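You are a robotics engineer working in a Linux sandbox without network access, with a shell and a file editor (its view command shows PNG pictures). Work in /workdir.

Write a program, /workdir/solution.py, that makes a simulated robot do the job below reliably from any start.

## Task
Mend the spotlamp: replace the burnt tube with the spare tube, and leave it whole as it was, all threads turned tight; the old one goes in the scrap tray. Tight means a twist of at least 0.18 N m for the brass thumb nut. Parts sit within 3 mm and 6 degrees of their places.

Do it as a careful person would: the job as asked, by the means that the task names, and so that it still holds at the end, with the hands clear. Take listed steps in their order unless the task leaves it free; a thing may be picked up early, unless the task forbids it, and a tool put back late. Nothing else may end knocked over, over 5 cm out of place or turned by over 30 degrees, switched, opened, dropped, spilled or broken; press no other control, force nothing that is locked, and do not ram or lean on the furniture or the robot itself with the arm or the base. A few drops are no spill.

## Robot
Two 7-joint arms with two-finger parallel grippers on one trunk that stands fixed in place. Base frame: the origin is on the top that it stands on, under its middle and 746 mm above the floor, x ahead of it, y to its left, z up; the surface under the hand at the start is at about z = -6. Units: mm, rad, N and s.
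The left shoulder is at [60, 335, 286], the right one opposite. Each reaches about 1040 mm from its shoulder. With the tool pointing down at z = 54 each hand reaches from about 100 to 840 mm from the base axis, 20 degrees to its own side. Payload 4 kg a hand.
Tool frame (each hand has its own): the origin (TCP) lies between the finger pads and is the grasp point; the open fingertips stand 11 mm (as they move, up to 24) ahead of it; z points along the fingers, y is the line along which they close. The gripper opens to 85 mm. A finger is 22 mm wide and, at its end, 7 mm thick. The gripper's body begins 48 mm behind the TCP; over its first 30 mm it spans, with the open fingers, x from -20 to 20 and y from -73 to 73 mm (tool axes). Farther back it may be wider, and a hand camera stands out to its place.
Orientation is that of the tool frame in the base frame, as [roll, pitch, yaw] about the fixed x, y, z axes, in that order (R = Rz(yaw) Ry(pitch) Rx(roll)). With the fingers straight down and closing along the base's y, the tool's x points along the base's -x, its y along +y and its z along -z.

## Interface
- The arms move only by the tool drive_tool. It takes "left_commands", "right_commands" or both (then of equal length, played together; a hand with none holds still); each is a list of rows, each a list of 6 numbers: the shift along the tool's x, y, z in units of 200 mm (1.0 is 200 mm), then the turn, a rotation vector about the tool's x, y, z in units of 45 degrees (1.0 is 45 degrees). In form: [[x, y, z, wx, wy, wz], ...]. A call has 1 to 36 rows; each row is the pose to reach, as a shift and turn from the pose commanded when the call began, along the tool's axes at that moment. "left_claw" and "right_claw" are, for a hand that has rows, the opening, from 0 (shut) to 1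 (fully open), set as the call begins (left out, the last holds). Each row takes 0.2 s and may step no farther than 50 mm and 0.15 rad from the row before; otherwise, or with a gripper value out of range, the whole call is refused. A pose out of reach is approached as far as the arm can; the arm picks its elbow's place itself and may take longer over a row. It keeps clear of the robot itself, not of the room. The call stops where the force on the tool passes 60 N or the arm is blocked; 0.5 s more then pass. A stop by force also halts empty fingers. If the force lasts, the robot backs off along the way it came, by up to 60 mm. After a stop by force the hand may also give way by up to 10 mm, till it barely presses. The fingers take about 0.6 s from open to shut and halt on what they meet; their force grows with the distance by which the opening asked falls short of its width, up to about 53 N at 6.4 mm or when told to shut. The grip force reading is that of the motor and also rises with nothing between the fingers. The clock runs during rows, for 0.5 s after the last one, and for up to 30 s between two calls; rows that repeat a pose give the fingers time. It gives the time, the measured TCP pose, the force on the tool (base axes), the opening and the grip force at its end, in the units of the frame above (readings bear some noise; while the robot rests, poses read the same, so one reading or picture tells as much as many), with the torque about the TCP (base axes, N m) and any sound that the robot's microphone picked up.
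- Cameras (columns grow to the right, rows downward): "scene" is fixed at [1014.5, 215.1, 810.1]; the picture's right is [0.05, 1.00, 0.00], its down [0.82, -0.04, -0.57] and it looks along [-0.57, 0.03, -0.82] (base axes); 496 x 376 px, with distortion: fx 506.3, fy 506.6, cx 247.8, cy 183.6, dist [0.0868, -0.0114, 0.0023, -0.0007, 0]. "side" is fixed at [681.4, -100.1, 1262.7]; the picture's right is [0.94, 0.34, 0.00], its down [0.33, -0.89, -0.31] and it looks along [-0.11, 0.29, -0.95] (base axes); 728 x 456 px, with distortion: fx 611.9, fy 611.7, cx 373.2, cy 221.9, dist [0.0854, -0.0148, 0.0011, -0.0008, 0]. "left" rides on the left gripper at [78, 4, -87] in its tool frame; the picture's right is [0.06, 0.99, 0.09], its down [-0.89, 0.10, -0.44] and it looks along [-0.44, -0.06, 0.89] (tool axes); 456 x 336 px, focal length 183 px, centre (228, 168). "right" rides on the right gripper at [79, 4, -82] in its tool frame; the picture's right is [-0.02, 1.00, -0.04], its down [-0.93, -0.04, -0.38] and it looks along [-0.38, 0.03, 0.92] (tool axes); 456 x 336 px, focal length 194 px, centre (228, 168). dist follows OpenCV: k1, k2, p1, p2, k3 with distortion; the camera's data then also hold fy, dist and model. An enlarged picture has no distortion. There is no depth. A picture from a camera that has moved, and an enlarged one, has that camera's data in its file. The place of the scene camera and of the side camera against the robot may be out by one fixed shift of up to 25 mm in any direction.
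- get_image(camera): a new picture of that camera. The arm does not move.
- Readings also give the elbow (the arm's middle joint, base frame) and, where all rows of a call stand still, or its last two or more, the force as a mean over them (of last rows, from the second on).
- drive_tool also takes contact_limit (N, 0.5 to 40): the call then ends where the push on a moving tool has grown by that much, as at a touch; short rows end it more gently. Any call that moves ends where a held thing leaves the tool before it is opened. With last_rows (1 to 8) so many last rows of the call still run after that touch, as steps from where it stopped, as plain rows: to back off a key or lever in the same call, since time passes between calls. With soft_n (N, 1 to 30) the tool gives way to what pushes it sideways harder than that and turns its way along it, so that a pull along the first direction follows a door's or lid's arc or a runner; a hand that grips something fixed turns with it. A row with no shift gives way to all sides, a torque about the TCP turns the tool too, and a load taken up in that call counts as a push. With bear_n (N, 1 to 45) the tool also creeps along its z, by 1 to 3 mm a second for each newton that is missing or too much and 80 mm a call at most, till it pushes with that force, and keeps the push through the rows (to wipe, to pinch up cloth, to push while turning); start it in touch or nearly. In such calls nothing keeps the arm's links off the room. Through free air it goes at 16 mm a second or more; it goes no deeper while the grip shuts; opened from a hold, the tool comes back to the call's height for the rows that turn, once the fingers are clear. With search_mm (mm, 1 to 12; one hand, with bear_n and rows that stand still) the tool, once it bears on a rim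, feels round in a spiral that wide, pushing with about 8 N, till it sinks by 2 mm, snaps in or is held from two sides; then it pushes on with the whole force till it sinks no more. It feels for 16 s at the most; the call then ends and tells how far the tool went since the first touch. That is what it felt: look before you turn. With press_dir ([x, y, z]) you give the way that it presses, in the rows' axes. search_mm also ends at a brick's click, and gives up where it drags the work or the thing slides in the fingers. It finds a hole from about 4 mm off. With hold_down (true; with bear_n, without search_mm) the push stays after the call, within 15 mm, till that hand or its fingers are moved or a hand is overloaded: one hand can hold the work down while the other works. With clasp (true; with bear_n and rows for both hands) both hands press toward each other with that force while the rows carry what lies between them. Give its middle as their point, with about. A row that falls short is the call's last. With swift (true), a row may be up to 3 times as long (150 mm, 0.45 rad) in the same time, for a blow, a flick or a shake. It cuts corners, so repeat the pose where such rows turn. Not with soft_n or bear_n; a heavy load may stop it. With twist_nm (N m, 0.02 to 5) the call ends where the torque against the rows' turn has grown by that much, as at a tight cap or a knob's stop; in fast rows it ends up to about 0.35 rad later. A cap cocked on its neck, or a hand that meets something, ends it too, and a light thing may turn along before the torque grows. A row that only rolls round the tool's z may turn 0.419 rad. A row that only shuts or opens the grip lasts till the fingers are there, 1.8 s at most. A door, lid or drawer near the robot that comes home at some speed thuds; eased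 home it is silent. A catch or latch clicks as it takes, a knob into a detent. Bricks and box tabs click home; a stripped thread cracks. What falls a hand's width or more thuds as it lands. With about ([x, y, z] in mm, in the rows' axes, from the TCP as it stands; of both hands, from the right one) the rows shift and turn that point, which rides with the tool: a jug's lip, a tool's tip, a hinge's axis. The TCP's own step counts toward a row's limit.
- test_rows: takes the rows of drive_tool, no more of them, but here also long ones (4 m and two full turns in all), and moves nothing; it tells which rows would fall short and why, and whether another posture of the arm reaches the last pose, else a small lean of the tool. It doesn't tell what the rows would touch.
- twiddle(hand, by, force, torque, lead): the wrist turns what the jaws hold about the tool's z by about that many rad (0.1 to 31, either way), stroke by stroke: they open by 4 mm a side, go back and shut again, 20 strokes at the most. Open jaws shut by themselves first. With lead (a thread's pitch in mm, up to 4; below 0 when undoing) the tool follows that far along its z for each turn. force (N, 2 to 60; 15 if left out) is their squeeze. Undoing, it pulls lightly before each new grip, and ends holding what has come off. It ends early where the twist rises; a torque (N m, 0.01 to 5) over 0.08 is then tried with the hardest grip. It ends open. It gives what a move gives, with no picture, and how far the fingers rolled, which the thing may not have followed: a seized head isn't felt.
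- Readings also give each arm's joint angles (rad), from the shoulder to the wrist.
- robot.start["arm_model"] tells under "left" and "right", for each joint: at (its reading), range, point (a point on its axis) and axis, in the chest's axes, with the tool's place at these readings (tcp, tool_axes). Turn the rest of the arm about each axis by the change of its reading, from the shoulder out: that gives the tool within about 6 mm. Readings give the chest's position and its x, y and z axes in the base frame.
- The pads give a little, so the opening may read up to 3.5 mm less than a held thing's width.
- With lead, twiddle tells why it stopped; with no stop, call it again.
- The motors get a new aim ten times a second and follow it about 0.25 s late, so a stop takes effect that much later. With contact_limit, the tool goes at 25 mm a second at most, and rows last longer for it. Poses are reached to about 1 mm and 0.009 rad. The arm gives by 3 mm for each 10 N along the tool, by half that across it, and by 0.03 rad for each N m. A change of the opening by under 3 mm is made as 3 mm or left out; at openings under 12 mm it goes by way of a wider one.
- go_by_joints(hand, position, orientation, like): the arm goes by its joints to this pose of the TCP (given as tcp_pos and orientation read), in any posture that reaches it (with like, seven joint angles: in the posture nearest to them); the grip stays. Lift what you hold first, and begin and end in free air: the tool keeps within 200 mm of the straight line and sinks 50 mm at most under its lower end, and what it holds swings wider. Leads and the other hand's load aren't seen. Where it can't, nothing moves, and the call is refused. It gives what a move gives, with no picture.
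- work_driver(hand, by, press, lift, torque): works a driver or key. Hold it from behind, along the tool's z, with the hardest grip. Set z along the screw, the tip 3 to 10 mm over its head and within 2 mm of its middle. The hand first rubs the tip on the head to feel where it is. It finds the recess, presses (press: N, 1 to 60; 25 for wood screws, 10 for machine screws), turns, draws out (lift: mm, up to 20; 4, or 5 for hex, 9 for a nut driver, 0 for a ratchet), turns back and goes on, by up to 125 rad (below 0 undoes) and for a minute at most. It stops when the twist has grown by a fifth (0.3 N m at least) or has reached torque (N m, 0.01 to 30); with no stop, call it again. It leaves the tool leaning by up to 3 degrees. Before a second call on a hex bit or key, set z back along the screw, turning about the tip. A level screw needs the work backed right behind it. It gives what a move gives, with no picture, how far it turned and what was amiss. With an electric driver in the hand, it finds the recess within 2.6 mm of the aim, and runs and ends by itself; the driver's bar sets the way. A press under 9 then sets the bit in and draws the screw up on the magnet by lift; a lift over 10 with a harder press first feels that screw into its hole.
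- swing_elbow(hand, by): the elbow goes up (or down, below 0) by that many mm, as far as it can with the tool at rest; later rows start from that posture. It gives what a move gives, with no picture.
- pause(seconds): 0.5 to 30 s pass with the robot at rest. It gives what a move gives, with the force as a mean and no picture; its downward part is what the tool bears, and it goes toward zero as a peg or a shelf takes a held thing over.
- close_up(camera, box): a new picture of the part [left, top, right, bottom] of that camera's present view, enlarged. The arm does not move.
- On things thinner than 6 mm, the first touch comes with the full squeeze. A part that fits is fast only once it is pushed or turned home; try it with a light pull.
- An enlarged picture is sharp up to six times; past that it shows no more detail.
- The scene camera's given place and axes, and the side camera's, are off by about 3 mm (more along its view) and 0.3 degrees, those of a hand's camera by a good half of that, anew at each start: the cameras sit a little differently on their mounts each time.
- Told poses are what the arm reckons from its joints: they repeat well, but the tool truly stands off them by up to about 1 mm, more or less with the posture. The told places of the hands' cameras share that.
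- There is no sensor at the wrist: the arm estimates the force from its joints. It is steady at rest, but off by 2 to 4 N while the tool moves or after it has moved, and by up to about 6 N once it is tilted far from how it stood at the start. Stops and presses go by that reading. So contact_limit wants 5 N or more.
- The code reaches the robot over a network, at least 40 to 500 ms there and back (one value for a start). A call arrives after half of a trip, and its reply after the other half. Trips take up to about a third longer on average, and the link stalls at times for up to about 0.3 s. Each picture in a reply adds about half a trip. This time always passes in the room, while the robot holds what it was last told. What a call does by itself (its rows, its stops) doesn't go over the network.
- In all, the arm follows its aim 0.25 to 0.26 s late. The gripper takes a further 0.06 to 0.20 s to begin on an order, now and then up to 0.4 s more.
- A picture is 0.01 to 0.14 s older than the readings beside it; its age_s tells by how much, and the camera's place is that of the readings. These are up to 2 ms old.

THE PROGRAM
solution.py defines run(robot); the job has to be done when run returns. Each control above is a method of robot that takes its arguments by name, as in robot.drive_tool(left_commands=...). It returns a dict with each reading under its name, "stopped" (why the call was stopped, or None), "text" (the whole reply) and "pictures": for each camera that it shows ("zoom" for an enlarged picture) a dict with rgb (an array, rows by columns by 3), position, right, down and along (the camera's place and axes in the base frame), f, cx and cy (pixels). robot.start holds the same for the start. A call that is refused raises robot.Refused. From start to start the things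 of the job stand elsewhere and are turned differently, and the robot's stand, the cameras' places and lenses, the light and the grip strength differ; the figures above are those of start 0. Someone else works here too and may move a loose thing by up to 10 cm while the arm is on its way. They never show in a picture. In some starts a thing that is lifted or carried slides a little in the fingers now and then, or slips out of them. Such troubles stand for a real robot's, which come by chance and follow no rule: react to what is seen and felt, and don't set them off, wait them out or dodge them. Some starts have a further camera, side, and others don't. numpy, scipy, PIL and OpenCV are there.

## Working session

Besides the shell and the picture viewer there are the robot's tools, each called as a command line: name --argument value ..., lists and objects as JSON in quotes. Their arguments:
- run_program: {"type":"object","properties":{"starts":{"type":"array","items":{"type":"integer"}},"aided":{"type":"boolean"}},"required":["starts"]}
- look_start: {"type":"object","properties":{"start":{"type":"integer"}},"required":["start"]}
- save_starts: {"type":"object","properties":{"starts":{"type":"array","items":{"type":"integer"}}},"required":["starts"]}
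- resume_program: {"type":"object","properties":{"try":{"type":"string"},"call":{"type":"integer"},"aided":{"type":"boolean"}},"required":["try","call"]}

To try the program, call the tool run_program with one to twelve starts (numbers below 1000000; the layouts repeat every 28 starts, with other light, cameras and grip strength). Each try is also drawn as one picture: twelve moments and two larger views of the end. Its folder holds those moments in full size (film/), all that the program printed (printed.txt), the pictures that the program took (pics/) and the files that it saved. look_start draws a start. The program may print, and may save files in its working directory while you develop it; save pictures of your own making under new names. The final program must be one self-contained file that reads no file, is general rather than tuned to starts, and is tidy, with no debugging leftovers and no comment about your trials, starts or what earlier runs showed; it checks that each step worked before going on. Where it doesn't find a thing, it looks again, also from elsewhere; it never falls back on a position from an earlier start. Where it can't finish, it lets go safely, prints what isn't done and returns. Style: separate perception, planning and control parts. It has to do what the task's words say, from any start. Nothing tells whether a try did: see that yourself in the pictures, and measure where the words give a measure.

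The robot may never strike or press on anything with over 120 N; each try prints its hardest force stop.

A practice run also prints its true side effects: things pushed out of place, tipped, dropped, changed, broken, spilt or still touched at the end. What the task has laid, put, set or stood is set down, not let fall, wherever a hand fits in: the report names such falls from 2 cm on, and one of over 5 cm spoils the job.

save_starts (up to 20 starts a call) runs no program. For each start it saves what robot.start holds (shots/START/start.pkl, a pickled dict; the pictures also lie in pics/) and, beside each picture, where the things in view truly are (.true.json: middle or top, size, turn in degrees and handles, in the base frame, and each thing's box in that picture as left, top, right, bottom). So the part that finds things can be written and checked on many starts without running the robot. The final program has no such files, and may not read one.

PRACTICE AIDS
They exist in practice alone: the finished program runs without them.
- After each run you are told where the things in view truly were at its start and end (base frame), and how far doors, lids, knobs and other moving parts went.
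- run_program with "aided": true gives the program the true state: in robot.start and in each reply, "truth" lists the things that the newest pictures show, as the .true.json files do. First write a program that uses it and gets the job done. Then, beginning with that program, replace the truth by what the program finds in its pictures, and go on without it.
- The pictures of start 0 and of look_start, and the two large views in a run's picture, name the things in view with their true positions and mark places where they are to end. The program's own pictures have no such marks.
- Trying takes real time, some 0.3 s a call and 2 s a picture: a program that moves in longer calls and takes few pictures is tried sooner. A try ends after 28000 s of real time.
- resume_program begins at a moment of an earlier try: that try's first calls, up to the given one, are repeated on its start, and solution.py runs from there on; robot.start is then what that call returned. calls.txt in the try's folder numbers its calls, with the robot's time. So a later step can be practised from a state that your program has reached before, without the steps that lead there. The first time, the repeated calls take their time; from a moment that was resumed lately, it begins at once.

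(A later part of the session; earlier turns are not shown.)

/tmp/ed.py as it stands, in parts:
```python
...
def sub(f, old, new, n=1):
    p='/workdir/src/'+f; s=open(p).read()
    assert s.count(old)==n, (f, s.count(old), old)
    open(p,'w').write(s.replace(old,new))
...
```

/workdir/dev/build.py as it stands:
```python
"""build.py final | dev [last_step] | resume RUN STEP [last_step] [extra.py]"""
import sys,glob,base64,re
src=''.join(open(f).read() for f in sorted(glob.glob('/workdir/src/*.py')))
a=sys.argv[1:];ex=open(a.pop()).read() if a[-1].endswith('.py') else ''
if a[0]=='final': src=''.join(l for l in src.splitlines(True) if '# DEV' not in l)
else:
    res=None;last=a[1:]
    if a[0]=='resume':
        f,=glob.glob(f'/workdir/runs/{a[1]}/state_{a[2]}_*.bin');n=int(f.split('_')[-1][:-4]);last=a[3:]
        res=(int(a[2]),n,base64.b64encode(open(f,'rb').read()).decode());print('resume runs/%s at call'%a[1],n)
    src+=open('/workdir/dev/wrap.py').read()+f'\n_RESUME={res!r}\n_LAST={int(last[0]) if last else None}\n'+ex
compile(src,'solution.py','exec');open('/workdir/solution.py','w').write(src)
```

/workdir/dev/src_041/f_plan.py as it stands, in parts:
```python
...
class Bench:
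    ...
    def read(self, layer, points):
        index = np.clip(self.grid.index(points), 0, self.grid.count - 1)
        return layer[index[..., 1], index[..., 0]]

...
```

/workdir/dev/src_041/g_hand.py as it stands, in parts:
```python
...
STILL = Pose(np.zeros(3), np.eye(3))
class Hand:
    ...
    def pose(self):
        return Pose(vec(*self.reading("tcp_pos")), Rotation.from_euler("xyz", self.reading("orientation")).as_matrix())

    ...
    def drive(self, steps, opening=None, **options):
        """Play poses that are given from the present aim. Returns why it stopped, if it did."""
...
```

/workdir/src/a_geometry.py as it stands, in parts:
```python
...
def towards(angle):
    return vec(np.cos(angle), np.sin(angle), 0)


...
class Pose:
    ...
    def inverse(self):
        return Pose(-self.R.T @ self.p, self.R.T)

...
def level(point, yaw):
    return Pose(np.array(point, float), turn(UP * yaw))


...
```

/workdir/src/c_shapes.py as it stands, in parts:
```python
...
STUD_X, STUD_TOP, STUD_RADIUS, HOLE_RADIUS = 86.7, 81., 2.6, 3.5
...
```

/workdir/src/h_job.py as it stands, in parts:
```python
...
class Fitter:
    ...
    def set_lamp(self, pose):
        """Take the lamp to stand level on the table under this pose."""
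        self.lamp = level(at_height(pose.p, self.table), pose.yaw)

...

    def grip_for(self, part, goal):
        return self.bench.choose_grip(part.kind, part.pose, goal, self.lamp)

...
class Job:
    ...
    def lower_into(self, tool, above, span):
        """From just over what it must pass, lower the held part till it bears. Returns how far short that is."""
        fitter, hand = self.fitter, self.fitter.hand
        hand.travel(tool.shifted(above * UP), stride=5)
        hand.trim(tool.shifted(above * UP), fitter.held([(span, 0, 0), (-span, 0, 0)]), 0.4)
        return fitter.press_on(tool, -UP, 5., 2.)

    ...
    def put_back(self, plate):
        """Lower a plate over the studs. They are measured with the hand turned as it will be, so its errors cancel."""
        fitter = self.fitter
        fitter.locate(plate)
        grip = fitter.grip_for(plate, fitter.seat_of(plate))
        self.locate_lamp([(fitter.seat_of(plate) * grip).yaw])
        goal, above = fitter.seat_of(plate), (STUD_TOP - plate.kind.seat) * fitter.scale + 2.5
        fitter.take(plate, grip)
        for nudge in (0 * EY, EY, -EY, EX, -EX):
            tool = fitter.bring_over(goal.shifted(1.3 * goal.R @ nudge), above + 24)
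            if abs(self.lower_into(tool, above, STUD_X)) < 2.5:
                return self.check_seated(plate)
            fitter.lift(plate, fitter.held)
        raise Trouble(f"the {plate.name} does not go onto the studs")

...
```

```bash
cd /workdir && python3 - <<'E'
exec(open('dev/ed.py').read())
sub('h_job.py','''    def grip_for(self, part, goal):''','''    def rub_down(self):
        """Rub the held plate round under a light push, since a hole that is off centre catches on its stud."""
        hand, in_hand = self.hand, self.hand.pose.inverse() * self.lamp
        hand.drive([level(1.5 * towards(angle), 0.) for angle in np.arange(0, 4 * np.pi, 0.6)] + [STILL] * 2, bear_n=6)
        self.set_lamp(hand.pose * in_hand)

    def grip_for(self, part, goal):''')
sub('h_job.py','''            if abs(self.lower_into(tool, above, STUD_X)) < 2.5:
''','''            if abs(self.lower_into(tool, above, STUD_X)) < 2.5:
                if plate is self.grille:
                    fitter.rub_down()
''')
E
grep -n "rub_down" src/h_job.py; for s in 116 119; do echo == $s; grep -B9 -A1 "SETBACK" runs/046_start$s/log.txt | cut -c1-190; done
```

```text
307:    def rub_down(self):
766:                    fitter.rub_down()
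== 116
  * #44 recognise RETAINER [593.73 206.55  43.81] yaw 20.1 tilt 0.1 d [ 0.02 -0.03  0.2 ] sup 0.99 col 0.98 ('TRUE', [594.0, 207.0, 49.0], 20.0, 0, 44.0)
212 drive l 6 {'left_c': 0.26} t 727.3 [577.8, 252.1, 100.8] h20.0 [-0.   0.1] F [1.4, 0.3, 1.2] Tz 0.13 w 22.4 g 0.1 j -0.351 j1 0.1 e602  
  * #45 recognise RETAINER [593.97 206.67  44.08] yaw 20.1 tilt 0.1 d [0.26 0.02 0.27] sup 0.98 col 0.83 ('TRUE', [594.0, 207.0, 49.0], 20.0, 0, 44.0)
215 drive l 8 {'contac': 6.5} t 729.9 [577.4, 251.7, 68.9] h20.0 [-0.   0.1] F [1.5, 0.8, 1.3] Tz -0.08 w 22.4 g 0.0 j -0.342 j1 0.1 e588  
  * short -0.219 [0.12 0.11]
216 drive l 3 {'left_c': 0.0} t 731.5 [577.5, 251.7, 69.2] h20.0 [-0.1  0.1] F [1.1, 0.4, 1.2] Tz 0.12 w 8.4 g 78.4 j -0.342 j1 0.1 e588  
217 drive l 8 {'contac': 10} t 733.7 [577.6, 251.2, 108.2] h20.0 [-0.   0.1] F [2.3, -0.2, 0.6] Tz -0.17 w 8.4 g 78.1 j -0.358 j1 0.1 e605  
218 drive l 21  t 738.5 [201.4, 96.7, 69.4] h34.9 [-0.2 -0. ] F [1.9, 0.0, 1.1] Tz -0.04 w 9.7 g 78.7 j -1.457 j1 0.1 e674  
  * #46 recognise RETAINER [223.06  58.61  41.92] yaw 33.9 tilt 13.7 d [-3.83  4.41 -2.17] sup 0.57 col 0.80 ('TRUE', [227.0, 60.0, 30.0], 35.0, 19, 8.0)
  * SETBACK the tube retainer does not show in the fingers as it should
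221 drive l 5 {'contac': 10} t 747.4 [201.6, 96.8, 92.1] h34.9 [-0.3 -0.1] F [2.3, 3.1, 0.7] Tz 0.0 w 9.2 g 79.0 j -1.487 j1 0.1 e684  
--
  * rated [(np.float64(1.33), array([398.,   9.,  -4.])), (np.float64(0.73), array([424.,  27.,  -4.])), (np.float64(0.71), array([371., -10.,  -4.]))]
337 drive l 12 {'left_c': 1.0} t 906.0 [414.6, 21.9, 93.8] h35.0 [0.2 0.4] F [0.8, 0.7, 0.7] Tz 0.08 w 85.3 g 0.0 j -1.002 j1 0.3 e617  
  * #70 recognise SCREEN [397.99   9.01  -4.45] yaw 35.1 tilt 0.1 d [ 0.33  0.29 -0.19] sup 1.00 col 0.98 ('TRUE', [398.0, 9.0, 6.0], 35.0, 0, -5.0)
  * LOST filter screen calls 11 off 0.346
340 drive l 10 {'left_c': 1.0} t 909.1 [563.8, 196.2, 145.7] h19.9 [-0.3 -0.3] F [1.5, -0.9, -0.1] Tz -0.21 w 85.3 g 0.0 j -0.365 j1 0.2 e616  
  * #71 recognise RETAINER [592.73 206.86  43.88] yaw 20.2 tilt 0.1 d [0.08 0.52 0.26] sup 0.99 col 0.98 ('TRUE', [593.0, 208.0, 49.0], 20.0, 0, 44.0)
  * #72 studs STUDS [592.99 206.33  -4.64] yaw 20.1 tilt 0.0 d [ 0.06 -0.59  0.01] sup 0.84 col 0.50 ('TRUE', [594.0, 207.0, 36.0], 20.0, 0, -5.0)
345 drive l 11 {'left_c': 0.22} t 912.8 [366.7, 53.1, 60.6] h35.2 [-0. -0.] F [1.1, -0.7, 2.0] Tz 0.08 w 18.9 g 0.1 j -0.981 j1 0.3 e626  
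  * #73 recognise SCREEN [389.18  12.2   -4.32] yaw 35.0 tilt 0.1 d [-5.38  7.67  0.15] sup 0.19 col 0.00 ('TRUE', [330.0, -20.0, 6.0], 35.0, 0, -5.0)
  * SETBACK the filter screen is no longer where it was
348 drive l 3 {'left_c': 0.32} t 915.9 [366.7, 53.0, 60.7] h35.2 [-0. -0.] F [1.2, -0.5, 2.0] Tz 0.08 w 26.7 g 0.0 j -0.981 j1 0.3 e626  
== 119
  * rated [(np.float64(1.37), array([ 305., -120.,   -7.])), (np.float64(0.71), array([ 282., -103.,   -7.])), (np.float64(0.67), array([ 285., -148.,   -7.]))]
394 drive l 12 {'left_c': 1.0} t 1003.1 [274.2, -173.8, 90.7] h-125.0 [ 0.4 -0.1] F [1.6, -0.3, -1.2] Tz 0.12 w 85.3 g 0.0 j 0.705 j1 -0.3 e570  
  * #89 recognise SCREEN [ 303.26 -119.63   -6.53] yaw 54.8 tilt 0.5 d [-1.01  1.26  0.75] sup 1.00 col 0.97 ('TRUE', [301.0, -119.0, 4.0], 54.0, 0, -7.0)
  * LOST filter screen calls 12 off 1.558
397 drive l 12 {'left_c': 1.0} t 1006.9 [532.5, 35.6, 147.3] h-125.4 [-0.1  0.2] F [0.6, 0.2, -0.6] Tz 0.18 w 85.3 g 0.0 j 1.353 j1 -0.3 e585  
  * #90 recognise RETAINER [532.69  46.85  44.83] yaw 54.8 tilt 0.4 d [-0.35 -0.94  0.02] sup 0.98 col 0.98 ('TRUE', [530.0, 46.0, 50.0], 54.0, 0, 44.0)
  * #91 studs STUDS [532.04  47.49  -6.12] yaw 54.8 tilt 0.0 d [ 0.15  0.9  -0.02] sup 0.86 col 0.57 ('TRUE', [529.0, 46.0, 35.0], 54.0, 0, -7.0)
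402 drive l 12 {'left_c': 0.22} t 1011.5 [256.2, -86.7, 58.0] h-125.2 [-0.7 -0.3] F [0.1, 0.9, -0.5] Tz 0.1 w 19.7 g 0.0 j 0.651 j1 -0.3 e601  
  * #92 recognise SCREEN [ 303.88 -134.55   -5.89] yaw 54.8 tilt 0.5 d [-11.84  -9.1    0.53] sup 0.17 col 0.32 ('TRUE', [269.0, -201.0, 4.0], 54.0, 0, -7.0)
  * SETBACK the filter screen is no longer where it was
405 drive l 3 {'left_c': 0.33} t 1015.0 [256.3, -86.8, 58.2] h-125.2 [-0.7 -0.3] F [0.0, 0.8, -0.3] Tz 0.08 w 27.5 g 0.1 j 0.651 j1 -0.3 e601  
--
543 twidd l 0 {'by': 16.0, 'force': 50.0, 'torque': 0.04, 'lead': 1.0} t 1420.4 [583.3, 123.5, 93.2] h-51.4 [ 0.1 -0.1] F [0.0, -0.2, -1.0] Tz 0.11 w 37.7 g 0.0 j 0.417 j1 -0.1 e576 STOP the
  * #114 watch GRILLE [531.87  48.59  62.11] yaw 55.6 tilt 0.9 d [ 1.19  1.46 -0.57] sup 0.82 col 0.49 ('TRUE', [529.0, 46.0, 76.0], 54.0, 0, 61.0) REL -61
545 drive l 3  t 1422.6 [583.3, 123.5, 93.2] h-51.4 [ 0.1 -0.1] F [0.0, 0.0, -0.9] Tz 0.09 w 37.7 g 0.2 j 0.417 j1 -0.1 e576  
546 twidd l 0 {'by': 0.15, 'force': 50.0, 'torque': 0.13, 'lead': 1.0} t 1435.1 [583.3, 123.6, 93.2] h-58.8 [ 0.1 -0.2] F [-0.4, -0.2, -0.8] Tz 0.04 w 37.7 g 0.0 j 0.522 j1 -0.1 e576 STOP th
547 drive l 5  t 1436.8 [583.1, 123.4, 123.3] h-58.8 [ 0.1 -0.2] F [0.6, 0.0, -1.4] Tz 0.04 w 37.7 g 0.1 j 0.529 j1 -0.1 e588  
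549 drive l 9 {'left_c': 1.0} t 1439.6 [517.2, 156.8, 153.6] h-22.0 [ 0.1 -0.2] F [1.4, -0.2, -1.1] Tz 0.05 w 85.3 g 0.1 j -0.01 j1 -0.0 e639  
  * #115 recognise NUT [584.03 123.37  70.22] yaw 55.6 tilt 0.0 d [ 0.18 -0.81 -0.02] sup 0.96 col 0.95 ('TRUE', [357.0, 58.0, 23.0], -7.0, 0, 15.0)
  * #116 recognise NUT [583.96 123.31  69.87] yaw 55.6 tilt 0.0 d [-0.08  0.02 -0.35] sup 0.96 col 0.97 ('TRUE', [357.0, 58.0, 23.0], -7.0, 0, 15.0)
  * raised 2.828
  * SETBACK the far thumb nut did not come tight on the grille
551 drive l 3 {'left_c': 1.0} t 1441.2 [517.2, 156.8, 153.5] h-22.0 [ 0.1 -0.2] F [1.3, -0.1, -1.2] Tz 0.04 w 85.3 g 0.1 j -0.01 j1 -0.0 e639  
```

```bash
cd /workdir && grep -n "NUT\|aside\|== step" runs/046_start119/log.txt | cut -c1-200; sed -n "$(grep -n 'does not show in the fingers' runs/046_start116/log.txt | head -1 | cut -d: -f1),+22p" runs/046_start116/log.txt | cut -c1-190
```

```text
1:== step 0 survey [] call 0
45:  * aside [(array([199., -29.]), 55), (array([ 303., -117.]), 55), (array([359.,  59.]), 55), (array([ 431., -117.]), 55)] tall 20673
46:== step 1 undo_nut ['far thumb nut'] call 63
50:  * #10 recognise NUT [582.78 122.11  67.  ] yaw 54.7 tilt 0.0 d [ 0.5   1.39 -0.05] sup 0.98 col 0.95 ('TRUE', [582.0, 120.0, 75.0], 43.0, 0, 67.0)
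52:  * #11 recognise NUT [582.38 121.6   67.09] yaw 54.7 tilt 0.0 d [-0.65  0.04  0.1 ] sup 0.94 col 0.95 ('TRUE', [582.0, 120.0, 75.0], 43.0, 0, 67.0)
107:  * #31 recognise NUT [358.81  57.87  39.2 ] yaw -59.9 tilt 0.2 d [ 0.97 -0.51  0.  ] sup 0.97 col 0.95 ('TRUE', [356.0, 58.0, 45.0], -7.0, 1, 37.0)
114:== step 2 undo_nut ['near thumb nut'] call 129
118:  * #33 recognise NUT [478.79 -27.06  67.12] yaw 54.9 tilt 0.0 d [-0.27  1.28  0.07] sup 0.98 col 0.95 ('TRUE', [476.0, -28.0, 76.0], -147.0, 0, 68.0)
120:  * #34 recognise NUT [477.63 -26.4   67.27] yaw 54.9 tilt 0.0 d [-0.12  1.33  0.15] sup 0.94 col 0.95 ('TRUE', [476.0, -28.0, 76.0], -147.0, 0, 68.0)
171:  * #53 recognise NUT [ 432.34 -118.86   40.05] yaw -30.0 tilt 0.1 d [ 1.94  0.03 -0.06] sup 0.96 col 0.95 ('TRUE', [428.0, -118.0, 44.0], -161.0, 1, 36.0)
179:== step 3 lift_off ['safety grille'] call 192
197:== step 4 lift_off ['filter screen'] call 209
217:== step 5 lift_off ['tube retainer'] call 228
245:== step 6 scrap_burnt [] call 259
277:== step 7 fit_spare [] call 293
312:== step 8 put_back ['tube retainer'] call 332
355:== step 9 put_back ['filter screen'] call 384
372:== step 9 put_back ['filter screen'] call 406
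422:== step 10 put_back ['safety grille'] call 460
455:== step 11 do_up_nut ['far thumb nut'] call 494
460:  * #109 recognise NUT [370.49  43.86  -6.56] yaw -17.0 tilt 0.0 d [-9.65 -0.95 -0.45] sup 0.13 col 0.21 ('TRUE', [356.0, 58.0, 1.0], -7.0, 0, -7.0)
464:  * #110 recognise NUT [359.1   59.38  -6.29] yaw 1.4 tilt 0.0 d [-0.2   0.9  -0.19] sup 0.91 col 0.95 ('TRUE', [356.0, 58.0, 1.0], -7.0, 0, -7.0)
467:  * #111 recognise NUT [358.72  59.23  -6.26] yaw 1.4 tilt 0.0 d [-0.38 -0.14  0.03] sup 0.98 col 0.95 ('TRUE', [356.0, 58.0, 1.0], -7.0, 0, -7.0)
476:  * #113 recognise NUT [583.5  121.66 104.78] yaw 30.1 tilt 0.2 d [0.16 0.64 0.16] sup 0.98 col 0.94 ('TRUE', [357.0, 58.0, 23.0], -7.0, 0, 15.0)
509:  * #115 recognise NUT [584.03 123.37  70.22] yaw 55.6 tilt 0.0 d [ 0.18 -0.81 -0.02] sup 0.96 col 0.95 ('TRUE', [357.0, 58.0, 23.0], -7.0, 0, 15.0)
510:  * #116 recognise NUT [583.96 123.31  69.87] yaw 55.6 tilt 0.0 d [-0.08  0.02 -0.35] sup 0.96 col 0.97 ('TRUE', [357.0, 58.0, 23.0], -7.0, 0, 15.0)
515:== step 11 do_up_nut ['far thumb nut'] call 552
519:  * #118 recognise NUT [583.87 123.39  69.98] yaw 55.2 tilt 0.0 d [ 1.27  1.61 -0.03] sup 0.97 col 0.95 ('TRUE', [357.0, 58.0, 23.0], -7.0, 0, 15.0)
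521:  * #119 recognise NUT [583.69 122.99  70.07] yaw 55.2 tilt 0.0 d [-0.43 -0.08  0.08] sup 0.94 col 0.95 ('TRUE', [357.0, 58.0, 23.0], -7.0, 0, 15.0)
572:  * #137 recognise NUT [360.2   56.21  39.74] yaw -59.8 tilt 0.1 d [1.6  0.07 0.04] sup 0.99 col 0.95 ('TRUE', [358.0, 56.0, 45.0], 40.0, 0, 37.0)
583:  * #140 recognise NUT [358.87  58.8   -6.22] yaw 0.0 tilt 0.0 d [-0.13  0.69 -0.12] sup 0.98 col 0.95 ('TRUE', [356.0, 58.0, 1.0], 40.0, 0, -7.0)
585:  * #141 recognise NUT [358.61  58.53  -6.18] yaw 0.0 tilt 0.0 d [-0.27 -0.27  0.04] sup 0.98 col 0.95 ('TRUE', [356.0, 58.0, 1.0], 40.0, 0, -7.0)
595:  * #143 recognise NUT [583.17 122.48 104.35] yaw 30.1 tilt 0.5 d [0.29 0.82 0.17] sup 0.98 col 0.94 ('TRUE', [356.0, 58.0, 23.0], 40.0, 0, 15.0)
654:  * #153 recognise NUT [582.69 125.42  67.82] yaw 55.6 tilt 0.0 d [ 1.33 -0.45 -0.05] sup 0.99 col 0.95 ('TRUE', [356.0, 58.0, 23.0], 40.0, 0, 15.0)
655:  * #154 recognise NUT [582.82 125.31  66.46] yaw 55.6 tilt 0.0 d [-0.02 -0.17 -1.36] sup 0.91 col 0.97 ('TRUE', [356.0, 58.0, 23.0], 40.0, 0, 15.0)
657:== step 12 do_up_nut ['near thumb nut'] call 690
661:  * #156 recognise NUT [ 408.4  -113.45   -5.75] yaw -2.1 tilt 0.0 d [ 5.65 -2.06  0.36] sup 0.07 col 0.11 ('TRUE', [427.0, -117.0, 1.0], -161.0, 0, -7.0)
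665:  * #157 recognise NUT [ 430.24 -117.22   -5.48] yaw -2.3 tilt 0.0 d [-0.64 -0.07  0.62] sup 0.89 col 0.95 ('TRUE', [427.0, -117.0, 1.0], -161.0, 0, -7.0)
668:  * #158 recognise NUT [ 430.25 -116.58   -5.42] yaw -2.3 tilt 0.0 d [-0.02  0.64  0.06] sup 0.94 col 0.95 ('TRUE', [427.0, -117.0, 1.0], -161.0, 0, -7.0)
677:  * #160 recognise NUT [478.53 -25.11 104.25] yaw -0.4 tilt 0.3 d [-0.34  0.67  0.13] sup 0.98 col 0.95 ('TRUE', [425.0, 25.0, 125.0], -169.0, 0, 118.0)
712:  * #166 recognise NUT [478.96 -25.9   67.6 ] yaw 55.3 tilt 0.0 d [ 0.92 -1.18 -0.08] sup 1.00 col 0.95 ('TRUE', [476.0, -27.0, 74.0], 75.0, 0, 66.0)
713:  * #167 recognise NUT [478.99 -25.98  66.46] yaw 55.3 tilt 0.0 d [-0.04 -0.07 -1.14] sup 0.84 col 0.97 ('TRUE', [476.0, -27.0, 74.0], 75.0, 0, 66.0)
715:== step 13 leave_lamp [] call 746
  * SETBACK the tube retainer does not show in the fingers as it should
221 drive l 5 {'contac': 10} t 747.4 [201.6, 96.8, 92.1] h34.9 [-0.3 -0.1] F [2.3, 3.1, 0.7] Tz 0.0 w 9.2 g 79.0 j -1.487 j1 0.1 e684  
222 drive l 3  t 748.6 [201.8, 97.5, 70.4] h35.4 [ 0.3 -0.1] F [1.7, 0.9, 0.4] Tz -0.05 w 9.2 g 78.8 j -1.475 j1 0.1 e674  
  * #47 recognise RETAINER [227.43  62.27  27.31] yaw 35.4 tilt 16.2 d [  0.38   4.26 -17.51] sup 0.85 col 0.96 ('TRUE', [229.0, 61.0, 33.0], 35.0, 17, 12.0)
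  * held [ 0.39 -4.26 17.51] [15.99 -0.11  0.13]
225 drive l 5  t 757.9 [199.8, 97.6, 65.6] h34.7 [-5.9 -4.3] F [0.7, 0.4, 1.4] Tz 0.0 w 9.2 g 78.8 j -1.443 j1 0.1 e677  
226 drive l 21 {'contac': 6.5} t 761.8 [199.0, 96.9, 30.5] h34.6 [-4.1 -3.5] F [-1.0, -1.8, 0.4] Tz 0.06 w 8.4 g 78.6 j -1.431 j1 0.0 e651 STOP stopped in row 16 (left hand): touch 
  * short 1.707 [ 1.34 -4.73]
227 drive l 3  t 762.9 [200.0, 96.7, 33.2] h34.7 [-4.1 -3.5] F [2.1, -1.3, 0.4] Tz -0.05 w 8.4 g 78.5 j -1.429 j1 0.0 e654  
228 drive l 3 {'left_c': 0.24} t 764.3 [200.0, 96.7, 33.2] h34.7 [-4.1 -3.5] F [2.1, -1.3, 1.4] Tz -0.07 w 20.5 g 0.0 j -1.429 j1 0.0 e654  
229 drive l 5  t 765.9 [198.0, 99.0, 64.0] h34.7 [-4.2 -3.5] F [2.1, 0.4, 0.8] Tz -0.14 w 20.5 g 0.1 j -1.44 j1 0.1 e676  
== step 5 lift_off ['tube retainer'] call 229
== step 6 scrap_burnt [] call 229
230 drive l 14 {'left_c': 1.0} t 769.6 [566.3, 198.9, 134.4] h20.0 [0.2 0.1] F [1.4, -1.7, 2.1] Tz -0.02 w 85.3 g 0.0 j -0.456 j1 0.1 e614  
  * #48 recognise HOUSING [593.94 206.76  -4.51] yaw 20.1 tilt 0.0 d [0.27 0.12 0.14] sup 0.93 col 0.98 ('TRUE', [594.0, 207.0, 36.0], 20.0, 0, -5.0)
233 drive l 5 {'left_c': 0.24} t 771.6 [593.8, 206.2, 84.6] h20.3 [-0.2  0. ] F [2.5, -0.4, 1.5] Tz -0.12 w 20.5 g 0.0 j -0.421 j1 0.1 e582  
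  * #49 recognise BURNT [593.71 206.11  34.92] yaw 20.1 tilt 0.0 d [-0.44 -0.53  0.26] sup 0.92 col 0.95 ('TRUE', [594.0, 207.0, 35.0], 20.0, 11, 26.0)
236 drive l 9 {'contac': 6.5} t 774.4 [593.7, 206.4, 51.7] h20.3 [-0.2  0. ] F [0.6, 0.3, 2.4] Tz -0.12 w 20.5 g 0.1 j -0.41 j1 0.1 e567  
  * short -0.768 [-0.24 -0.36]
237 drive l 2  t 775.4 [593.7, 206.2, 53.1] h20.3 [ 0.3 -0.1] F [0.0, 0.0, 2.2] Tz -0.05 w 20.5 g 0.1 j -0.419 j1 0.1 e567  
238 drive l 3 {'left_c': 0.13} t 777.3 [593.6, 206.2, 52.9] h20.3 [ 0.3 -0.1] F [-0.1, 0.1, 2.3] Tz -0.04 w 14.3 g 23.4 j -0.419 j1 0.1 e567  
239 drive l 5 {'contac': 10} t 778.9 [594.0, 206.7, 75.2] h20.2 [ 0.3 -0.2] F [1.0, -0.3, 1.3] Tz -0.01 w 14.3 g 23.6 j -0.426 j1 0.1 e577  
240 drive l 17  t 783.0 [595.7, 479.1, 112.6] h-33.8 [-0.3  0.3] F [1.1, -0.8, 1.4] Tz 0.01 w 14.3 g 23.5 j 0.871 j1 -0.0 e589  
```

```bash
cd /workdir && python3 dev/build.py final && awk 'length>120' solution.py | head; grep -n "trace\|DEV\|open(" solution.py | head; python3 -c "import solution" && wc -l solution.py && python3 -m pyflakes solution.py 2>&1 | head; rm -rf dev/src_051; cp -r src dev/src_051; md5sum solution.py
```

```text
2041 solution.py
python3.13: No module named pyflakes
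8c6e7d521d7f09b7ae803806c4f98151  solution.py
```

run_program --starts '[126,127,128,129,130,131,132,133,134,135,136,137]'

```text
start 126: the program ran to its end; ended at 1716 s after 501 calls; force stops 0; side effects: none; picture: runs/051_start126/film.png
truly, at the start (base frame, mm): lamp housing middle [553.0, 226.0, 43.0], turned 78.0 degrees; tube middle [587.0, 219.0, 42.0], turned 78.0 degrees; spare tube middle [780.0, 368.0, 21.0], turned 49.0 degrees; tube middle [520.0, 233.0, 42.0], turned 78.0 degrees; tube retainer middle [553.0, 226.0, 57.0], turned 78.0 degrees; filter screen middle [553.0, 226.0, 75.0], turned 78.0 degrees; safety grille middle [553.0, 226.0, 84.0], turned 78.0 degrees; brass thumb nut middle [534.0, 135.0, 83.0], turned 92.0 degrees; brass thumb nut middle [572.0, 316.0, 84.0], turned -85.0 degrees; burnt tube middle [553.0, 226.0, 42.0], turned 78.0 degrees; scrap top [667.0, 471.0, 4.0], turned -134.0 degrees; spotlamp leaflet middle [369.0, 485.0, 123.0], turned 55.0 degrees; scrap tray middle [667.0, 471.0, 15.0], turned -134.0 degrees; ointment mill leaflet middle [113.0, 608.0, 123.0], turned -133.0 degrees
truly, at the end (base frame, mm): lamp housing middle [554.0, 225.0, 43.0], turned 78.0 degrees; tube middle [587.0, 218.0, 42.0], turned 78.0 degrees; spare tube middle [554.0, 224.0, 42.0], turned -102.0 degrees; tube middle [521.0, 232.0, 42.0], turned 78.0 degrees; tube retainer middle [554.0, 224.0, 57.0], turned 78.0 degrees; filter screen middle [554.0, 224.0, 75.0], turned 78.0 degrees; safety grille middle [554.0, 224.0, 84.0], turned 78.0 degrees; brass thumb nut middle [535.0, 134.0, 82.0], turned 145.0 degrees; brass thumb nut middle [573.0, 315.0, 82.0], turned -111.0 degrees; burnt tube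 middle [669.0, 470.0, 11.0], turned 136.0 degrees; scrap top [667.0, 471.0, 4.0], turned -134.0 degrees; spotlamp leaflet middle [369.0, 485.0, 123.0], turned 55.0 degrees; tube rest middle [780.0, 367.0, 10.0], turned 49.0 degrees; scrap tray middle [667.0, 471.0, 15.0], turned -134.0 degrees
Setback: the filter screen is no longer where it was.
The spotlamp is mended.

start 127: the program ran to its end; ended at 1881 s after 479 calls; force stops 0; side effects: none; picture: runs/051_start127/film.png
truly, at the start (base frame, mm): lamp housing middle [631.0, 74.0, 33.0], turned 45.0 degrees; tube middle [654.0, 51.0, 32.0], turned 45.0 degrees; spare tube middle [828.0, 240.0, -1.0], turned 10.0 degrees; tube middle [608.0, 97.0, 32.0], turned 45.0 degrees; tube retainer middle [631.0, 74.0, 47.0], turned 45.0 degrees; filter screen middle [631.0, 74.0, 64.0], turned 45.0 degrees; safety grille middle [631.0, 74.0, 73.0], turned 45.0 degrees; brass thumb nut middle [568.0, 11.0, 71.0], turned 45.0 degrees; brass thumb nut middle [694.0, 137.0, 73.0], turned -1.0 degrees; burnt tube middle [631.0, 74.0, 32.0], turned 45.0 degrees; scrap top [622.0, 253.0, -4.0], turned -49.0 degrees; spotlamp leaflet middle [472.0, 398.0, 116.0], turned 22.0 degrees; scrap tray middle [622.0, 253.0, 6.0], turned -49.0 degrees; ointment mill leaflet middle [276.0, 548.0, 116.0], turned -149.0 degrees
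truly, at the end (base frame, mm): 
The spotlamp is mended.

start 128: the program ran to its end; ended at 1773 s after 463 calls; force stops 0; side effects: none; picture: runs/051_start128/film.png
truly, at the start (base frame, mm): lamp housing middle [435.0, 294.0, 34.0], turned 19.0 degrees; tube middle [445.0, 264.0, 33.0], turned 19.0 degrees; spare tube middle [758.0, 428.0, 1.0], turned -133.0 degrees; tube middle [424.0, 324.0, 33.0], turned 19.0 degrees; tube retainer middle [435.0, 294.0, 48.0], turned 19.0 degrees; filter screen middle [435.0, 294.0, 64.0], turned 19.0 degrees; safety grille middle [435.0, 294.0, 73.0], turned 19.0 degrees; brass thumb nut middle [352.0, 265.0, 71.0], turned 19.0 degrees; brass thumb nut middle [517.0, 323.0, 72.0], turned 91.0 degrees; burnt tube middle [435.0, 294.0, 33.0], turned 19.0 degrees; scrap top [528.0, 515.0, -3.0], turned 47.0 degrees; spotlamp leaflet middle [286.0, 552.0, 127.0], turned 52.0 degrees; scrap tray middle [528.0, 515.0, 7.0], turned 47.0 degrees; tube rest middle [662.0, 418.0, 3.0], turned 55.0 degrees
truly, at the end (base frame, mm): lamp housing middle [432.0, 295.0, 34.0], turned 19.0 degrees; tube middle [443.0, 265.0, 33.0], turned 19.0 degrees; spare tube middle [433.0, 295.0, 33.0], turned -161.0 degrees; tube middle [422.0, 325.0, 33.0], turned 19.0 degrees; tube retainer middle [432.0, 295.0, 48.0], turned 19.0 degrees; filter screen middle [432.0, 295.0, 64.0], turned 20.0 degrees; safety grille middle [432.0, 296.0, 73.0], turned 19.0 degrees; brass thumb nut middle [349.0, 266.0, 71.0], turned -71.0 degrees; brass thumb nut middle [514.0, 324.0, 71.0], turned -18.0 degrees; burnt tube middle [529.0, 516.0, 4.0], turned -43.0 degrees; scrap top [528.0, 515.0, -3.0], turned 47.0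 degrees; spotlamp leaflet middle [286.0, 552.0, 127.0], turned 52.0 degrees
The spotlamp is mended.

start 129: the program ran to its end; ended at 1474 s after 481 calls; force stops 0; side effects: none; picture: runs/051_start129/film.png
truly, at the start (base frame, mm): lamp housing middle [550.0, -249.0, 36.0], turned -5.0 degrees; tube middle [547.0, -283.0, 34.0], turned -5.0 degrees; spare tube middle [773.0, -313.0, 14.0], turned 12.0 degrees; tube middle [553.0, -216.0, 34.0], turned -5.0 degrees; tube retainer middle [550.0, -249.0, 50.0], turned -5.0 degrees; filter screen middle [550.0, -249.0, 68.0], turned -5.0 degrees; safety grille middle [550.0, -249.0, 77.0], turned -5.0 degrees; brass thumb nut middle [458.0, -241.0, 77.0], turned 11.0 degrees; brass thumb nut middle [642.0, -258.0, 75.0], turned -5.0 degrees; burnt tube middle [550.0, -249.0, 34.0], turned -5.0 degrees; scrap top [806.0, -129.0, -4.0], turned 81.0 degrees; spotlamp leaflet middle [656.0, 96.0, 128.0], turned 6.0 degrees; ointment mill leaflet middle [494.0, 316.0, 128.0], turned -170.0 degrees
truly, at the end (base frame, mm): lamp housing middle [545.0, -256.0, 36.0], turned -8.0 degrees; tube middle [540.0, -289.0, 34.0], turned -8.0 degrees; spare tube middle [545.0, -256.0, 34.0], turned -8.0 degrees; tube middle [550.0, -222.0, 34.0], turned -8.0 degrees; tube retainer middle [545.0, -256.0, 50.0], turned -8.0 degrees; filter screen middle [545.0, -256.0, 68.0], turned -8.0 degrees; safety grille middle [544.0, -256.0, 77.0], turned -7.0 degrees; brass thumb nut middle [169.0, -440.0, 0.0], turned 56.0 degrees; brass thumb nut middle [637.0, -269.0, 75.0], turned 160.0 degrees; burnt tube middle [807.0, -128.0, 4.0], turned -9.0 degrees; scrap top [806.0, -129.0, -4.0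], turned 81.0 degrees; gear guard middle [222.0, 484.0, 52.0], turned -166.0 degrees; gear guard middle [138.0, 500.0, 52.0], turned 15.0 degrees; clamp bar middle [328.0, 531.0, 3.0], turned -170.0 degrees; outlet chute middle [272.0, 664.0, 29.0], turned -80.0 degrees; ointment mill leaflet middle [494.0, 316.0, 128.0], turned -170.0 degrees
Setback: stopped in row 10 (right hand): the held thing left the tool; the commanded pose is now the measured one.
Setback: the near thumb nut is no longer where it was.
Setback: the near thumb nut is no longer where it was.
Setback: the near thumb nut is no longer where it was.
Setback: the near thumb nut is no longer where it was.
Setback: the near thumb nut is no longer where it was.
Not done: screw the near thumb nut tight; leave the lamp where it stood.

start 130: the program ran to its end; ended at 1731 s after 448 calls; force stops 0; side effects: none; picture: runs/051_start130/film.png
truly, at the start (base frame, mm): lamp housing middle [416.0, 345.0, 32.0], turned 2.0 degrees; tube middle [417.0, 313.0, 31.0], turned 2.0 degrees; spare tube middle [650.0, 564.0, -1.0], turned 123.0 degrees; tube middle [415.0, 376.0, 31.0], turned 2.0 degrees; tube retainer middle [416.0, 345.0, 45.0], turned 2.0 degrees; filter screen middle [416.0, 345.0, 62.0], turned 2.0 degrees; safety grille middle [416.0, 345.0, 70.0], turned 2.0 degrees; brass thumb nut middle [330.0, 341.0, 69.0], turned 2.0 degrees; brass thumb nut middle [502.0, 348.0, 69.0], turned 2.0 degrees; burnt tube middle [416.0, 345.0, 31.0], turned 2.0 degrees; scrap top [537.0, 480.0, -4.0], turned 57.0 degrees; spotlamp leaflet middle [276.0, 562.0, 117.0], turned 55.0 degrees; scrap tray middle [537.0, 480.0, 6.0], turned 57.0 degrees
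truly, at the end (base frame, mm): lamp housing middle [416.0, 345.0, 32.0], turned 3.0 degrees; tube middle [417.0, 313.0, 31.0], turned 3.0 degrees; spare tube middle [416.0, 345.0, 31.0], turned -177.0 degrees; tube middle [414.0, 376.0, 31.0], turned 3.0 degrees; tube retainer middle [417.0, 345.0, 45.0], turned 2.0 degrees; filter screen middle [417.0, 345.0, 62.0], turned 2.0 degrees; safety grille middle [415.0, 346.0, 70.0], turned 3.0 degrees; brass thumb nut middle [330.0, 341.0, 69.0], turned -178.0 degrees; brass thumb nut middle [502.0, 349.0, 69.0], turned 168.0 degrees; burnt tube middle [538.0, 481.0, 3.0], turned -33.0 degrees; scrap top [538.0, 480.0, -4.0], turned 57.0 degrees; spotlamp leaflet middle [276.0, 562.0, 117.0], turned 55.0 degrees; scrap tray middle [538.0, 480.0, 6.0], turned 57.0 degrees
The spotlamp is mended.

start 131: the program ran to its end; ended at 1489 s after 478 calls; force stops 0; side effects: none; picture: runs/051_start131/film.png
truly, at the start (base frame, mm): lamp housing middle [655.0, 34.0, 40.0], turned 31.0 degrees; tube middle [672.0, 5.0, 39.0], turned 31.0 degrees; spare tube middle [832.0, 230.0, 5.0], turned -133.0 degrees; tube middle [638.0, 63.0, 39.0], turned 31.0 degrees; tube retainer middle [655.0, 34.0, 54.0], turned 31.0 degrees; filter screen middle [655.0, 34.0, 72.0], turned 31.0 degrees; safety grille middle [655.0, 34.0, 81.0], turned 31.0 degrees; brass thumb nut middle [576.0, -13.0, 80.0], turned 166.0 degrees; brass thumb nut middle [734.0, 81.0, 80.0], turned -159.0 degrees; burnt tube middle [655.0, 34.0, 39.0], turned 31.0 degrees; scrap top [681.0, 319.0, 1.0], turned -86.0 degrees; spotlamp leaflet middle [487.0, 422.0, 122.0], turned 44.0 degrees; scrap tray middle [681.0,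 319.0, 12.0], turned -86.0 degrees; ointment mill leaflet middle [269.0, 531.0, 122.0], turned -142.0 degrees
truly, at the end (base frame, mm): lamp housing middle [654.0, 35.0, 40.0], turned 32.0 degrees; tube middle [672.0, 6.0, 39.0], turned 32.0 degrees; spare tube middle [654.0, 35.0, 39.0], turned -148.0 degrees; tube middle [637.0, 63.0, 39.0], turned 32.0 degrees; tube retainer middle [655.0, 35.0, 54.0], turned 32.0 degrees; filter screen middle [655.0, 35.0, 72.0], turned 32.0 degrees; safety grille middle [653.0, 35.0, 80.0], turned 32.0 degrees; brass thumb nut middle [576.0, -13.0, 79.0], turned 171.0 degrees; brass thumb nut middle [732.0, 83.0, 79.0], turned -90.0 degrees; burnt tube middle [682.0, 319.0, 9.0], turned 4.0 degrees; scrap top [681.0, 319.0, 1.0], turned -86.0 degrees
The spotlamp is mended.

start 132: the program ran to its end; ended at 1579 s after 418 calls; force stops 0; side effects: none; picture: runs/051_start132/film.png
truly, at the start (base frame, mm): lamp housing middle [515.0, -217.0, 33.0], turned -16.0 degrees; tube middle [506.0, -249.0, 32.0], turned -16.0 degrees; spare tube middle [745.0, -396.0, 3.0], turned -155.0 degrees; tube middle [524.0, -185.0, 32.0], turned -16.0 degrees; tube retainer middle [515.0, -217.0, 47.0], turned -16.0 degrees; filter screen middle [515.0, -217.0, 65.0], turned -16.0 degrees; safety grille middle [515.0, -217.0, 74.0], turned -16.0 degrees; brass thumb nut middle [428.0, -192.0, 72.0], turned -16.0 degrees; brass thumb nut middle [603.0, -242.0, 72.0], turned -16.0 degrees; burnt tube middle [515.0, -217.0, 32.0], turned -16.0 degrees; scrap top [770.0, -218.0, -5.0], turned 124.0 degrees; spotlamp leaflet middle [530.0, 0.0, 132.0], turned 3.0 degrees; ointment mill leaflet middle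 [481.0, 272.0, 132.0], turned -175.0 degrees
truly, at the end (base frame, mm): lamp housing middle [514.0, -217.0, 33.0], turned -16.0 degrees; tube middle [506.0, -249.0, 32.0], turned -16.0 degrees; spare tube middle [515.0, -217.0, 32.0], turned 164.0 degrees; tube middle [524.0, -185.0, 32.0], turned -16.0 degrees; tube retainer middle [514.0, -217.0, 47.0], turned -16.0 degrees; filter screen middle [515.0, -218.0, 65.0], turned -16.0 degrees; safety grille middle [515.0, -216.0, 74.0], turned -16.0 degrees; brass thumb nut middle [427.0, -192.0, 72.0], turned -177.0 degrees; brass thumb nut middle [602.0, -242.0, 72.0], turned -37.0 degrees; burnt tube middle [771.0, -217.0, 2.0], turned 33.0 degrees; scrap top [770.0, -218.0, -5.0], turned 124.0 degrees; spotlamp leaflet middle [530.0, 0.0, 132.0], turned 3.0 degrees; gear guard middle [154.0, 435.0, 50.0], turned 18.0 degrees; mill frame middle [472.0, 572.0, 56.0], turned -179.0 degrees; ointment mill leaflet middle [481.0, 272.0, 132.0], turned -175.0 degrees
The spotlamp is mended.

start 133: the program ran to its end; ended at 1709 s after 475 calls; force stops 0; side effects: none; picture: runs/051_start133/film.png
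truly, at the start (base frame, mm): lamp housing middle [399.0, 368.0, 40.0], turned 61.0 degrees; tube middle [428.0, 351.0, 39.0], turned 61.0 degrees; spare tube middle [643.0, 470.0, 19.0], turned -118.0 degrees; tube middle [371.0, 384.0, 39.0], turned 61.0 degrees; tube retainer middle [399.0, 368.0, 54.0], turned 61.0 degrees; filter screen middle [399.0, 368.0, 72.0], turned 61.0 degrees; safety grille middle [399.0, 368.0, 80.0], turned 61.0 degrees; brass thumb nut middle [355.0, 289.0, 78.0], turned 61.0 degrees; brass thumb nut middle [443.0, 446.0, 78.0], turned 61.0 degrees; burnt tube middle [399.0, 368.0, 39.0], turned 61.0 degrees; scrap top [527.0, 601.0, 2.0], turned -98.0 degrees; spotlamp leaflet middle [241.0, 595.0, 121.0], turned 48.0 degrees; scrap tray middle [527.0, 601.0, 13.0], turned -98.0 degrees; tube rest middle [643.0, 470.0, 8.0], turned 62.0 degrees
truly, at the end (base frame, mm): lamp housing middle [400.0, 367.0, 40.0], turned 60.0 degrees; tube middle [428.0, 351.0, 39.0], turned 60.0 degrees; spare tube middle [400.0, 367.0, 39.0], turned -120.0 degrees; tube middle [371.0, 383.0, 39.0], turned 60.0 degrees; tube retainer middle [400.0, 368.0, 54.0], turned 60.0 degrees; filter screen middle [400.0, 368.0, 72.0], turned 60.0 degrees; safety grille middle [400.0, 368.0, 80.0], turned 60.0 degrees; brass thumb nut middle [356.0, 289.0, 78.0], turned -25.0 degrees; brass thumb nut middle [445.0, 446.0, 78.0], turned -46.0 degrees; burnt tube middle [528.0, 601.0, 10.0], turned -8.0 degrees; scrap top [528.0, 601.0, 2.0], turned -98.0 degrees; spotlamp leaflet middle [241.0, 595.0, 121.0], turned 48.0 degrees
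The spotlamp is mended.

start 134: the program ran to its end; ended at 1278 s after 470 calls; force stops 0; side effects: none; picture: runs/051_start134/film.png
truly, at the start (base frame, mm): lamp housing middle [661.0, 152.0, 34.0], turned 31.0 degrees; tube middle [677.0, 125.0, 33.0], turned 31.0 degrees; spare tube middle [812.0, 272.0, 1.0], turned -141.0 degrees; tube middle [645.0, 179.0, 33.0], turned 31.0 degrees; tube retainer middle [661.0, 152.0, 47.0], turned 31.0 degrees; filter screen middle [661.0, 152.0, 64.0], turned 31.0 degrees; safety grille middle [661.0, 152.0, 72.0], turned 31.0 degrees; brass thumb nut middle [587.0, 107.0, 72.0], turned 155.0 degrees; brass thumb nut middle [735.0, 197.0, 70.0], turned 31.0 degrees; burnt tube middle [661.0, 152.0, 33.0], turned 31.0 degrees; scrap top [748.0, 419.0, -3.0], turned -174.0 degrees; spotlamp leaflet middle [435.0, 431.0, 129.0], turned 42.0 degrees; ointment mill leaflet middle [245.0, 575.0, 129.0], turned -138.0 degrees
truly, at the end (base frame, mm): lamp housing middle [659.0, 152.0, 34.0], turned 31.0 degrees; tube middle [676.0, 124.0, 33.0], turned 31.0 degrees; spare tube middle [660.0, 152.0, 33.0], turned -149.0 degrees; tube middle [643.0, 178.0, 33.0], turned 31.0 degrees; tube retainer middle [660.0, 153.0, 47.0], turned 31.0 degrees; filter screen middle [660.0, 152.0, 64.0], turned 31.0 degrees; safety grille middle [660.0, 152.0, 72.0], turned 31.0 degrees; brass thumb nut middle [585.0, 107.0, 70.0], turned 179.0 degrees; brass thumb nut middle [734.0, 196.0, 70.0], turned -84.0 degrees; burnt tube middle [749.0, 419.0, 5.0], turned -84.0 degrees; scrap top [749.0, 419.0, -3.0], turned -174.0 degrees
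Setback: the spare tube is no longer where it was.
Setback: stopped in row 6 (left hand): the held thing left the tool; the commanded pose is now the measured one.
The spotlamp is mended.

start 135: the program ran to its end; ended at 1210 s after 431 calls; force stops 0; side effects: none; picture: runs/051_start135/film.png
truly, at the start (base frame, mm): lamp housing middle [513.0, 247.0, 40.0], turned 67.0 degrees; tube middle [543.0, 234.0, 39.0], turned 67.0 degrees; spare tube middle [612.0, 344.0, 7.0], turned -53.0 degrees; tube middle [484.0, 259.0, 39.0], turned 67.0 degrees; tube retainer middle [513.0, 247.0, 53.0], turned 67.0 degrees; filter screen middle [513.0, 247.0, 70.0], turned 67.0 degrees; safety grille middle [513.0, 247.0, 79.0], turned 67.0 degrees; brass thumb nut middle [480.0, 167.0, 77.0], turned 67.0 degrees; brass thumb nut middle [547.0, 327.0, 78.0], turned 88.0 degrees; burnt tube middle [513.0, 247.0, 39.0], turned 67.0 degrees; scrap top [660.0, 503.0, 3.0], turned 68.0 degrees; spotlamp leaflet middle [405.0, 570.0, 136.0], turned 43.0 degrees; ointment mill leaflet middle [182.0, 675.0, 136.0], turned -137.0 degrees; scrap tray middle [660.0, 503.0, 13.0], turned 68.0 degrees
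truly, at the end (base frame, mm): lamp housing middle [513.0, 247.0, 40.0], turned 67.0 degrees; tube middle [543.0, 234.0, 39.0], turned 67.0 degrees; spare tube middle [514.0, 247.0, 39.0], turned 67.0 degrees; tube middle [484.0, 259.0, 39.0], turned 67.0 degrees; tube retainer middle [514.0, 247.0, 53.0], turned 67.0 degrees; filter screen middle [514.0, 246.0, 70.0], turned 67.0 degrees; safety grille middle [514.0, 246.0, 78.0], turned 67.0 degrees; brass thumb nut middle [448.0, 148.0, 7.0], turned 19.0 degrees; brass thumb nut middle [547.0, 327.0, 77.0], turned -124.0 degrees; burnt tube middle [661.0, 503.0, 10.0], turned -23.0 degrees; scrap top [660.0, 503.0, 3.0], turned 68.0 degrees
Setback: stopped in row 5 (left hand): the held thing left the tool; the commanded pose is now the measured one.
Setback: the near thumb nut is no longer where it was.
Setback: the near thumb nut is no longer where it was.
Setback: the near thumb nut is no longer where it was.
Setback: the near thumb nut is no longer where it was.
Not done: screw the near thumb nut tight; leave the lamp where it stood.

start 136: the program ran to its end; ended at 1506 s after 442 calls; force stops 1, the hardest at 60 N; side effects: none; picture: runs/051_start136/film.png
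truly, at the start (base frame, mm): lamp housing middle [516.0, 190.0, 32.0], turned 57.0 degrees; tube middle [543.0, 172.0, 31.0], turned 57.0 degrees; spare tube middle [810.0, 218.0, -1.0], turned 47.0 degrees; tube middle [489.0, 207.0, 31.0], turned 57.0 degrees; tube retainer middle [516.0, 190.0, 46.0], turned 57.0 degrees; filter screen middle [516.0, 190.0, 63.0], turned 57.0 degrees; safety grille middle [516.0, 190.0, 71.0], turned 57.0 degrees; brass thumb nut middle [468.0, 117.0, 70.0], turned 103.0 degrees; brass thumb nut middle [564.0, 263.0, 71.0], turned 149.0 degrees; burnt tube middle [516.0, 190.0, 31.0], turned 57.0 degrees; scrap top [663.0, 360.0, -5.0], turned -11.0 degrees; spotlamp leaflet middle [494.0, 536.0, 130.0], turned 42.0 degrees; scrap tray middle [663.0, 360.0, 5.0], turned -11.0 degrees; ointment mill leaflet middle [250.0, 642.0, 130.0], turned -140.0 degrees; tube rest middle [808.0, 318.0, 1.0], turned 45.0 degrees
truly, at the end (base frame, mm): lamp housing middle [509.0, 191.0, 32.0], turned 56.0 degrees; tube middle [535.0, 173.0, 31.0], turned 56.0 degrees; spare tube middle [509.0, 191.0, 31.0], turned 56.0 degrees; tube middle [482.0, 209.0, 31.0], turned 56.0 degrees; tube retainer middle [509.0, 191.0, 46.0], turned 56.0 degrees; filter screen middle [508.0, 191.0, 63.0], turned 56.0 degrees; safety grille middle [509.0, 192.0, 71.0], turned 56.0 degrees; brass thumb nut middle [460.0, 118.0, 69.0], turned -116.0 degrees; brass thumb nut middle [558.0, 264.0, 69.0], turned -13.0 degrees; burnt tube middle [662.0, 361.0, 2.0], turned 79.0 degrees; scrap top [663.0, 360.0, -5.0], turned -11.0 degrees
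The spotlamp is mended.

start 137: the program ran to its end; ended at 1905 s after 501 calls; force stops 0; side effects: none; picture: runs/051_start137/film.png
truly, at the start (base frame, mm): lamp housing middle [506.0, 390.0, 42.0], turned 56.0 degrees; tube middle [533.0, 371.0, 41.0], turned 56.0 degrees; spare tube middle [746.0, 394.0, 7.0], turned -117.0 degrees; tube middle [478.0, 409.0, 41.0], turned 56.0 degrees; tube retainer middle [506.0, 390.0, 56.0], turned 56.0 degrees; filter screen middle [506.0, 390.0, 74.0], turned 56.0 degrees; safety grille middle [506.0, 390.0, 83.0], turned 56.0 degrees; brass thumb nut middle [454.0, 315.0, 82.0], turned 87.0 degrees; brass thumb nut middle [557.0, 465.0, 82.0], turned 119.0 degrees; burnt tube middle [506.0, 390.0, 41.0], turned 56.0 degrees; scrap top [634.0, 592.0, 3.0], turned 43.0 degrees; spotlamp leaflet middle [280.0, 556.0, 128.0], turned 47.0 degrees; scrap tray middle [634.0, 592.0, 14.0], turned 43.0 degrees; tube rest middle [698.0, 446.0, 9.0], turned 52.0 degrees
truly, at the end (base frame, mm): lamp housing middle [502.0, 390.0, 42.0], turned 56.0 degrees; tube middle [530.0, 371.0, 41.0], turned 56.0 degrees; spare tube middle [503.0, 390.0, 41.0], turned -124.0 degrees; tube middle [475.0, 408.0, 41.0], turned 56.0 degrees; tube retainer middle [503.0, 390.0, 56.0], turned 56.0 degrees; filter screen middle [502.0, 389.0, 74.0], turned 56.0 degrees; safety grille middle [502.0, 390.0, 83.0], turned 56.0 degrees; brass thumb nut middle [451.0, 314.0, 81.0], turned -39.0 degrees; brass thumb nut middle [553.0, 465.0, 81.0], turned 100.0 degrees; burnt tube middle [634.0, 592.0, 11.0], turned -47.0 degrees; scrap top [634.0, 592.0, 3.0], turned 43.0 degrees; spotlamp leaflet middle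 [280.0, 556.0, 128.0], turned 47.0 degrees; tube rest middle [698.0, 446.0, 9.0], turned 52.0 degrees; scrap tray middle [634.0, 592.0, 14.0], turned 43.0 degrees
Setback: the spare tube is no longer where it was.
The spotlamp is mended.
```

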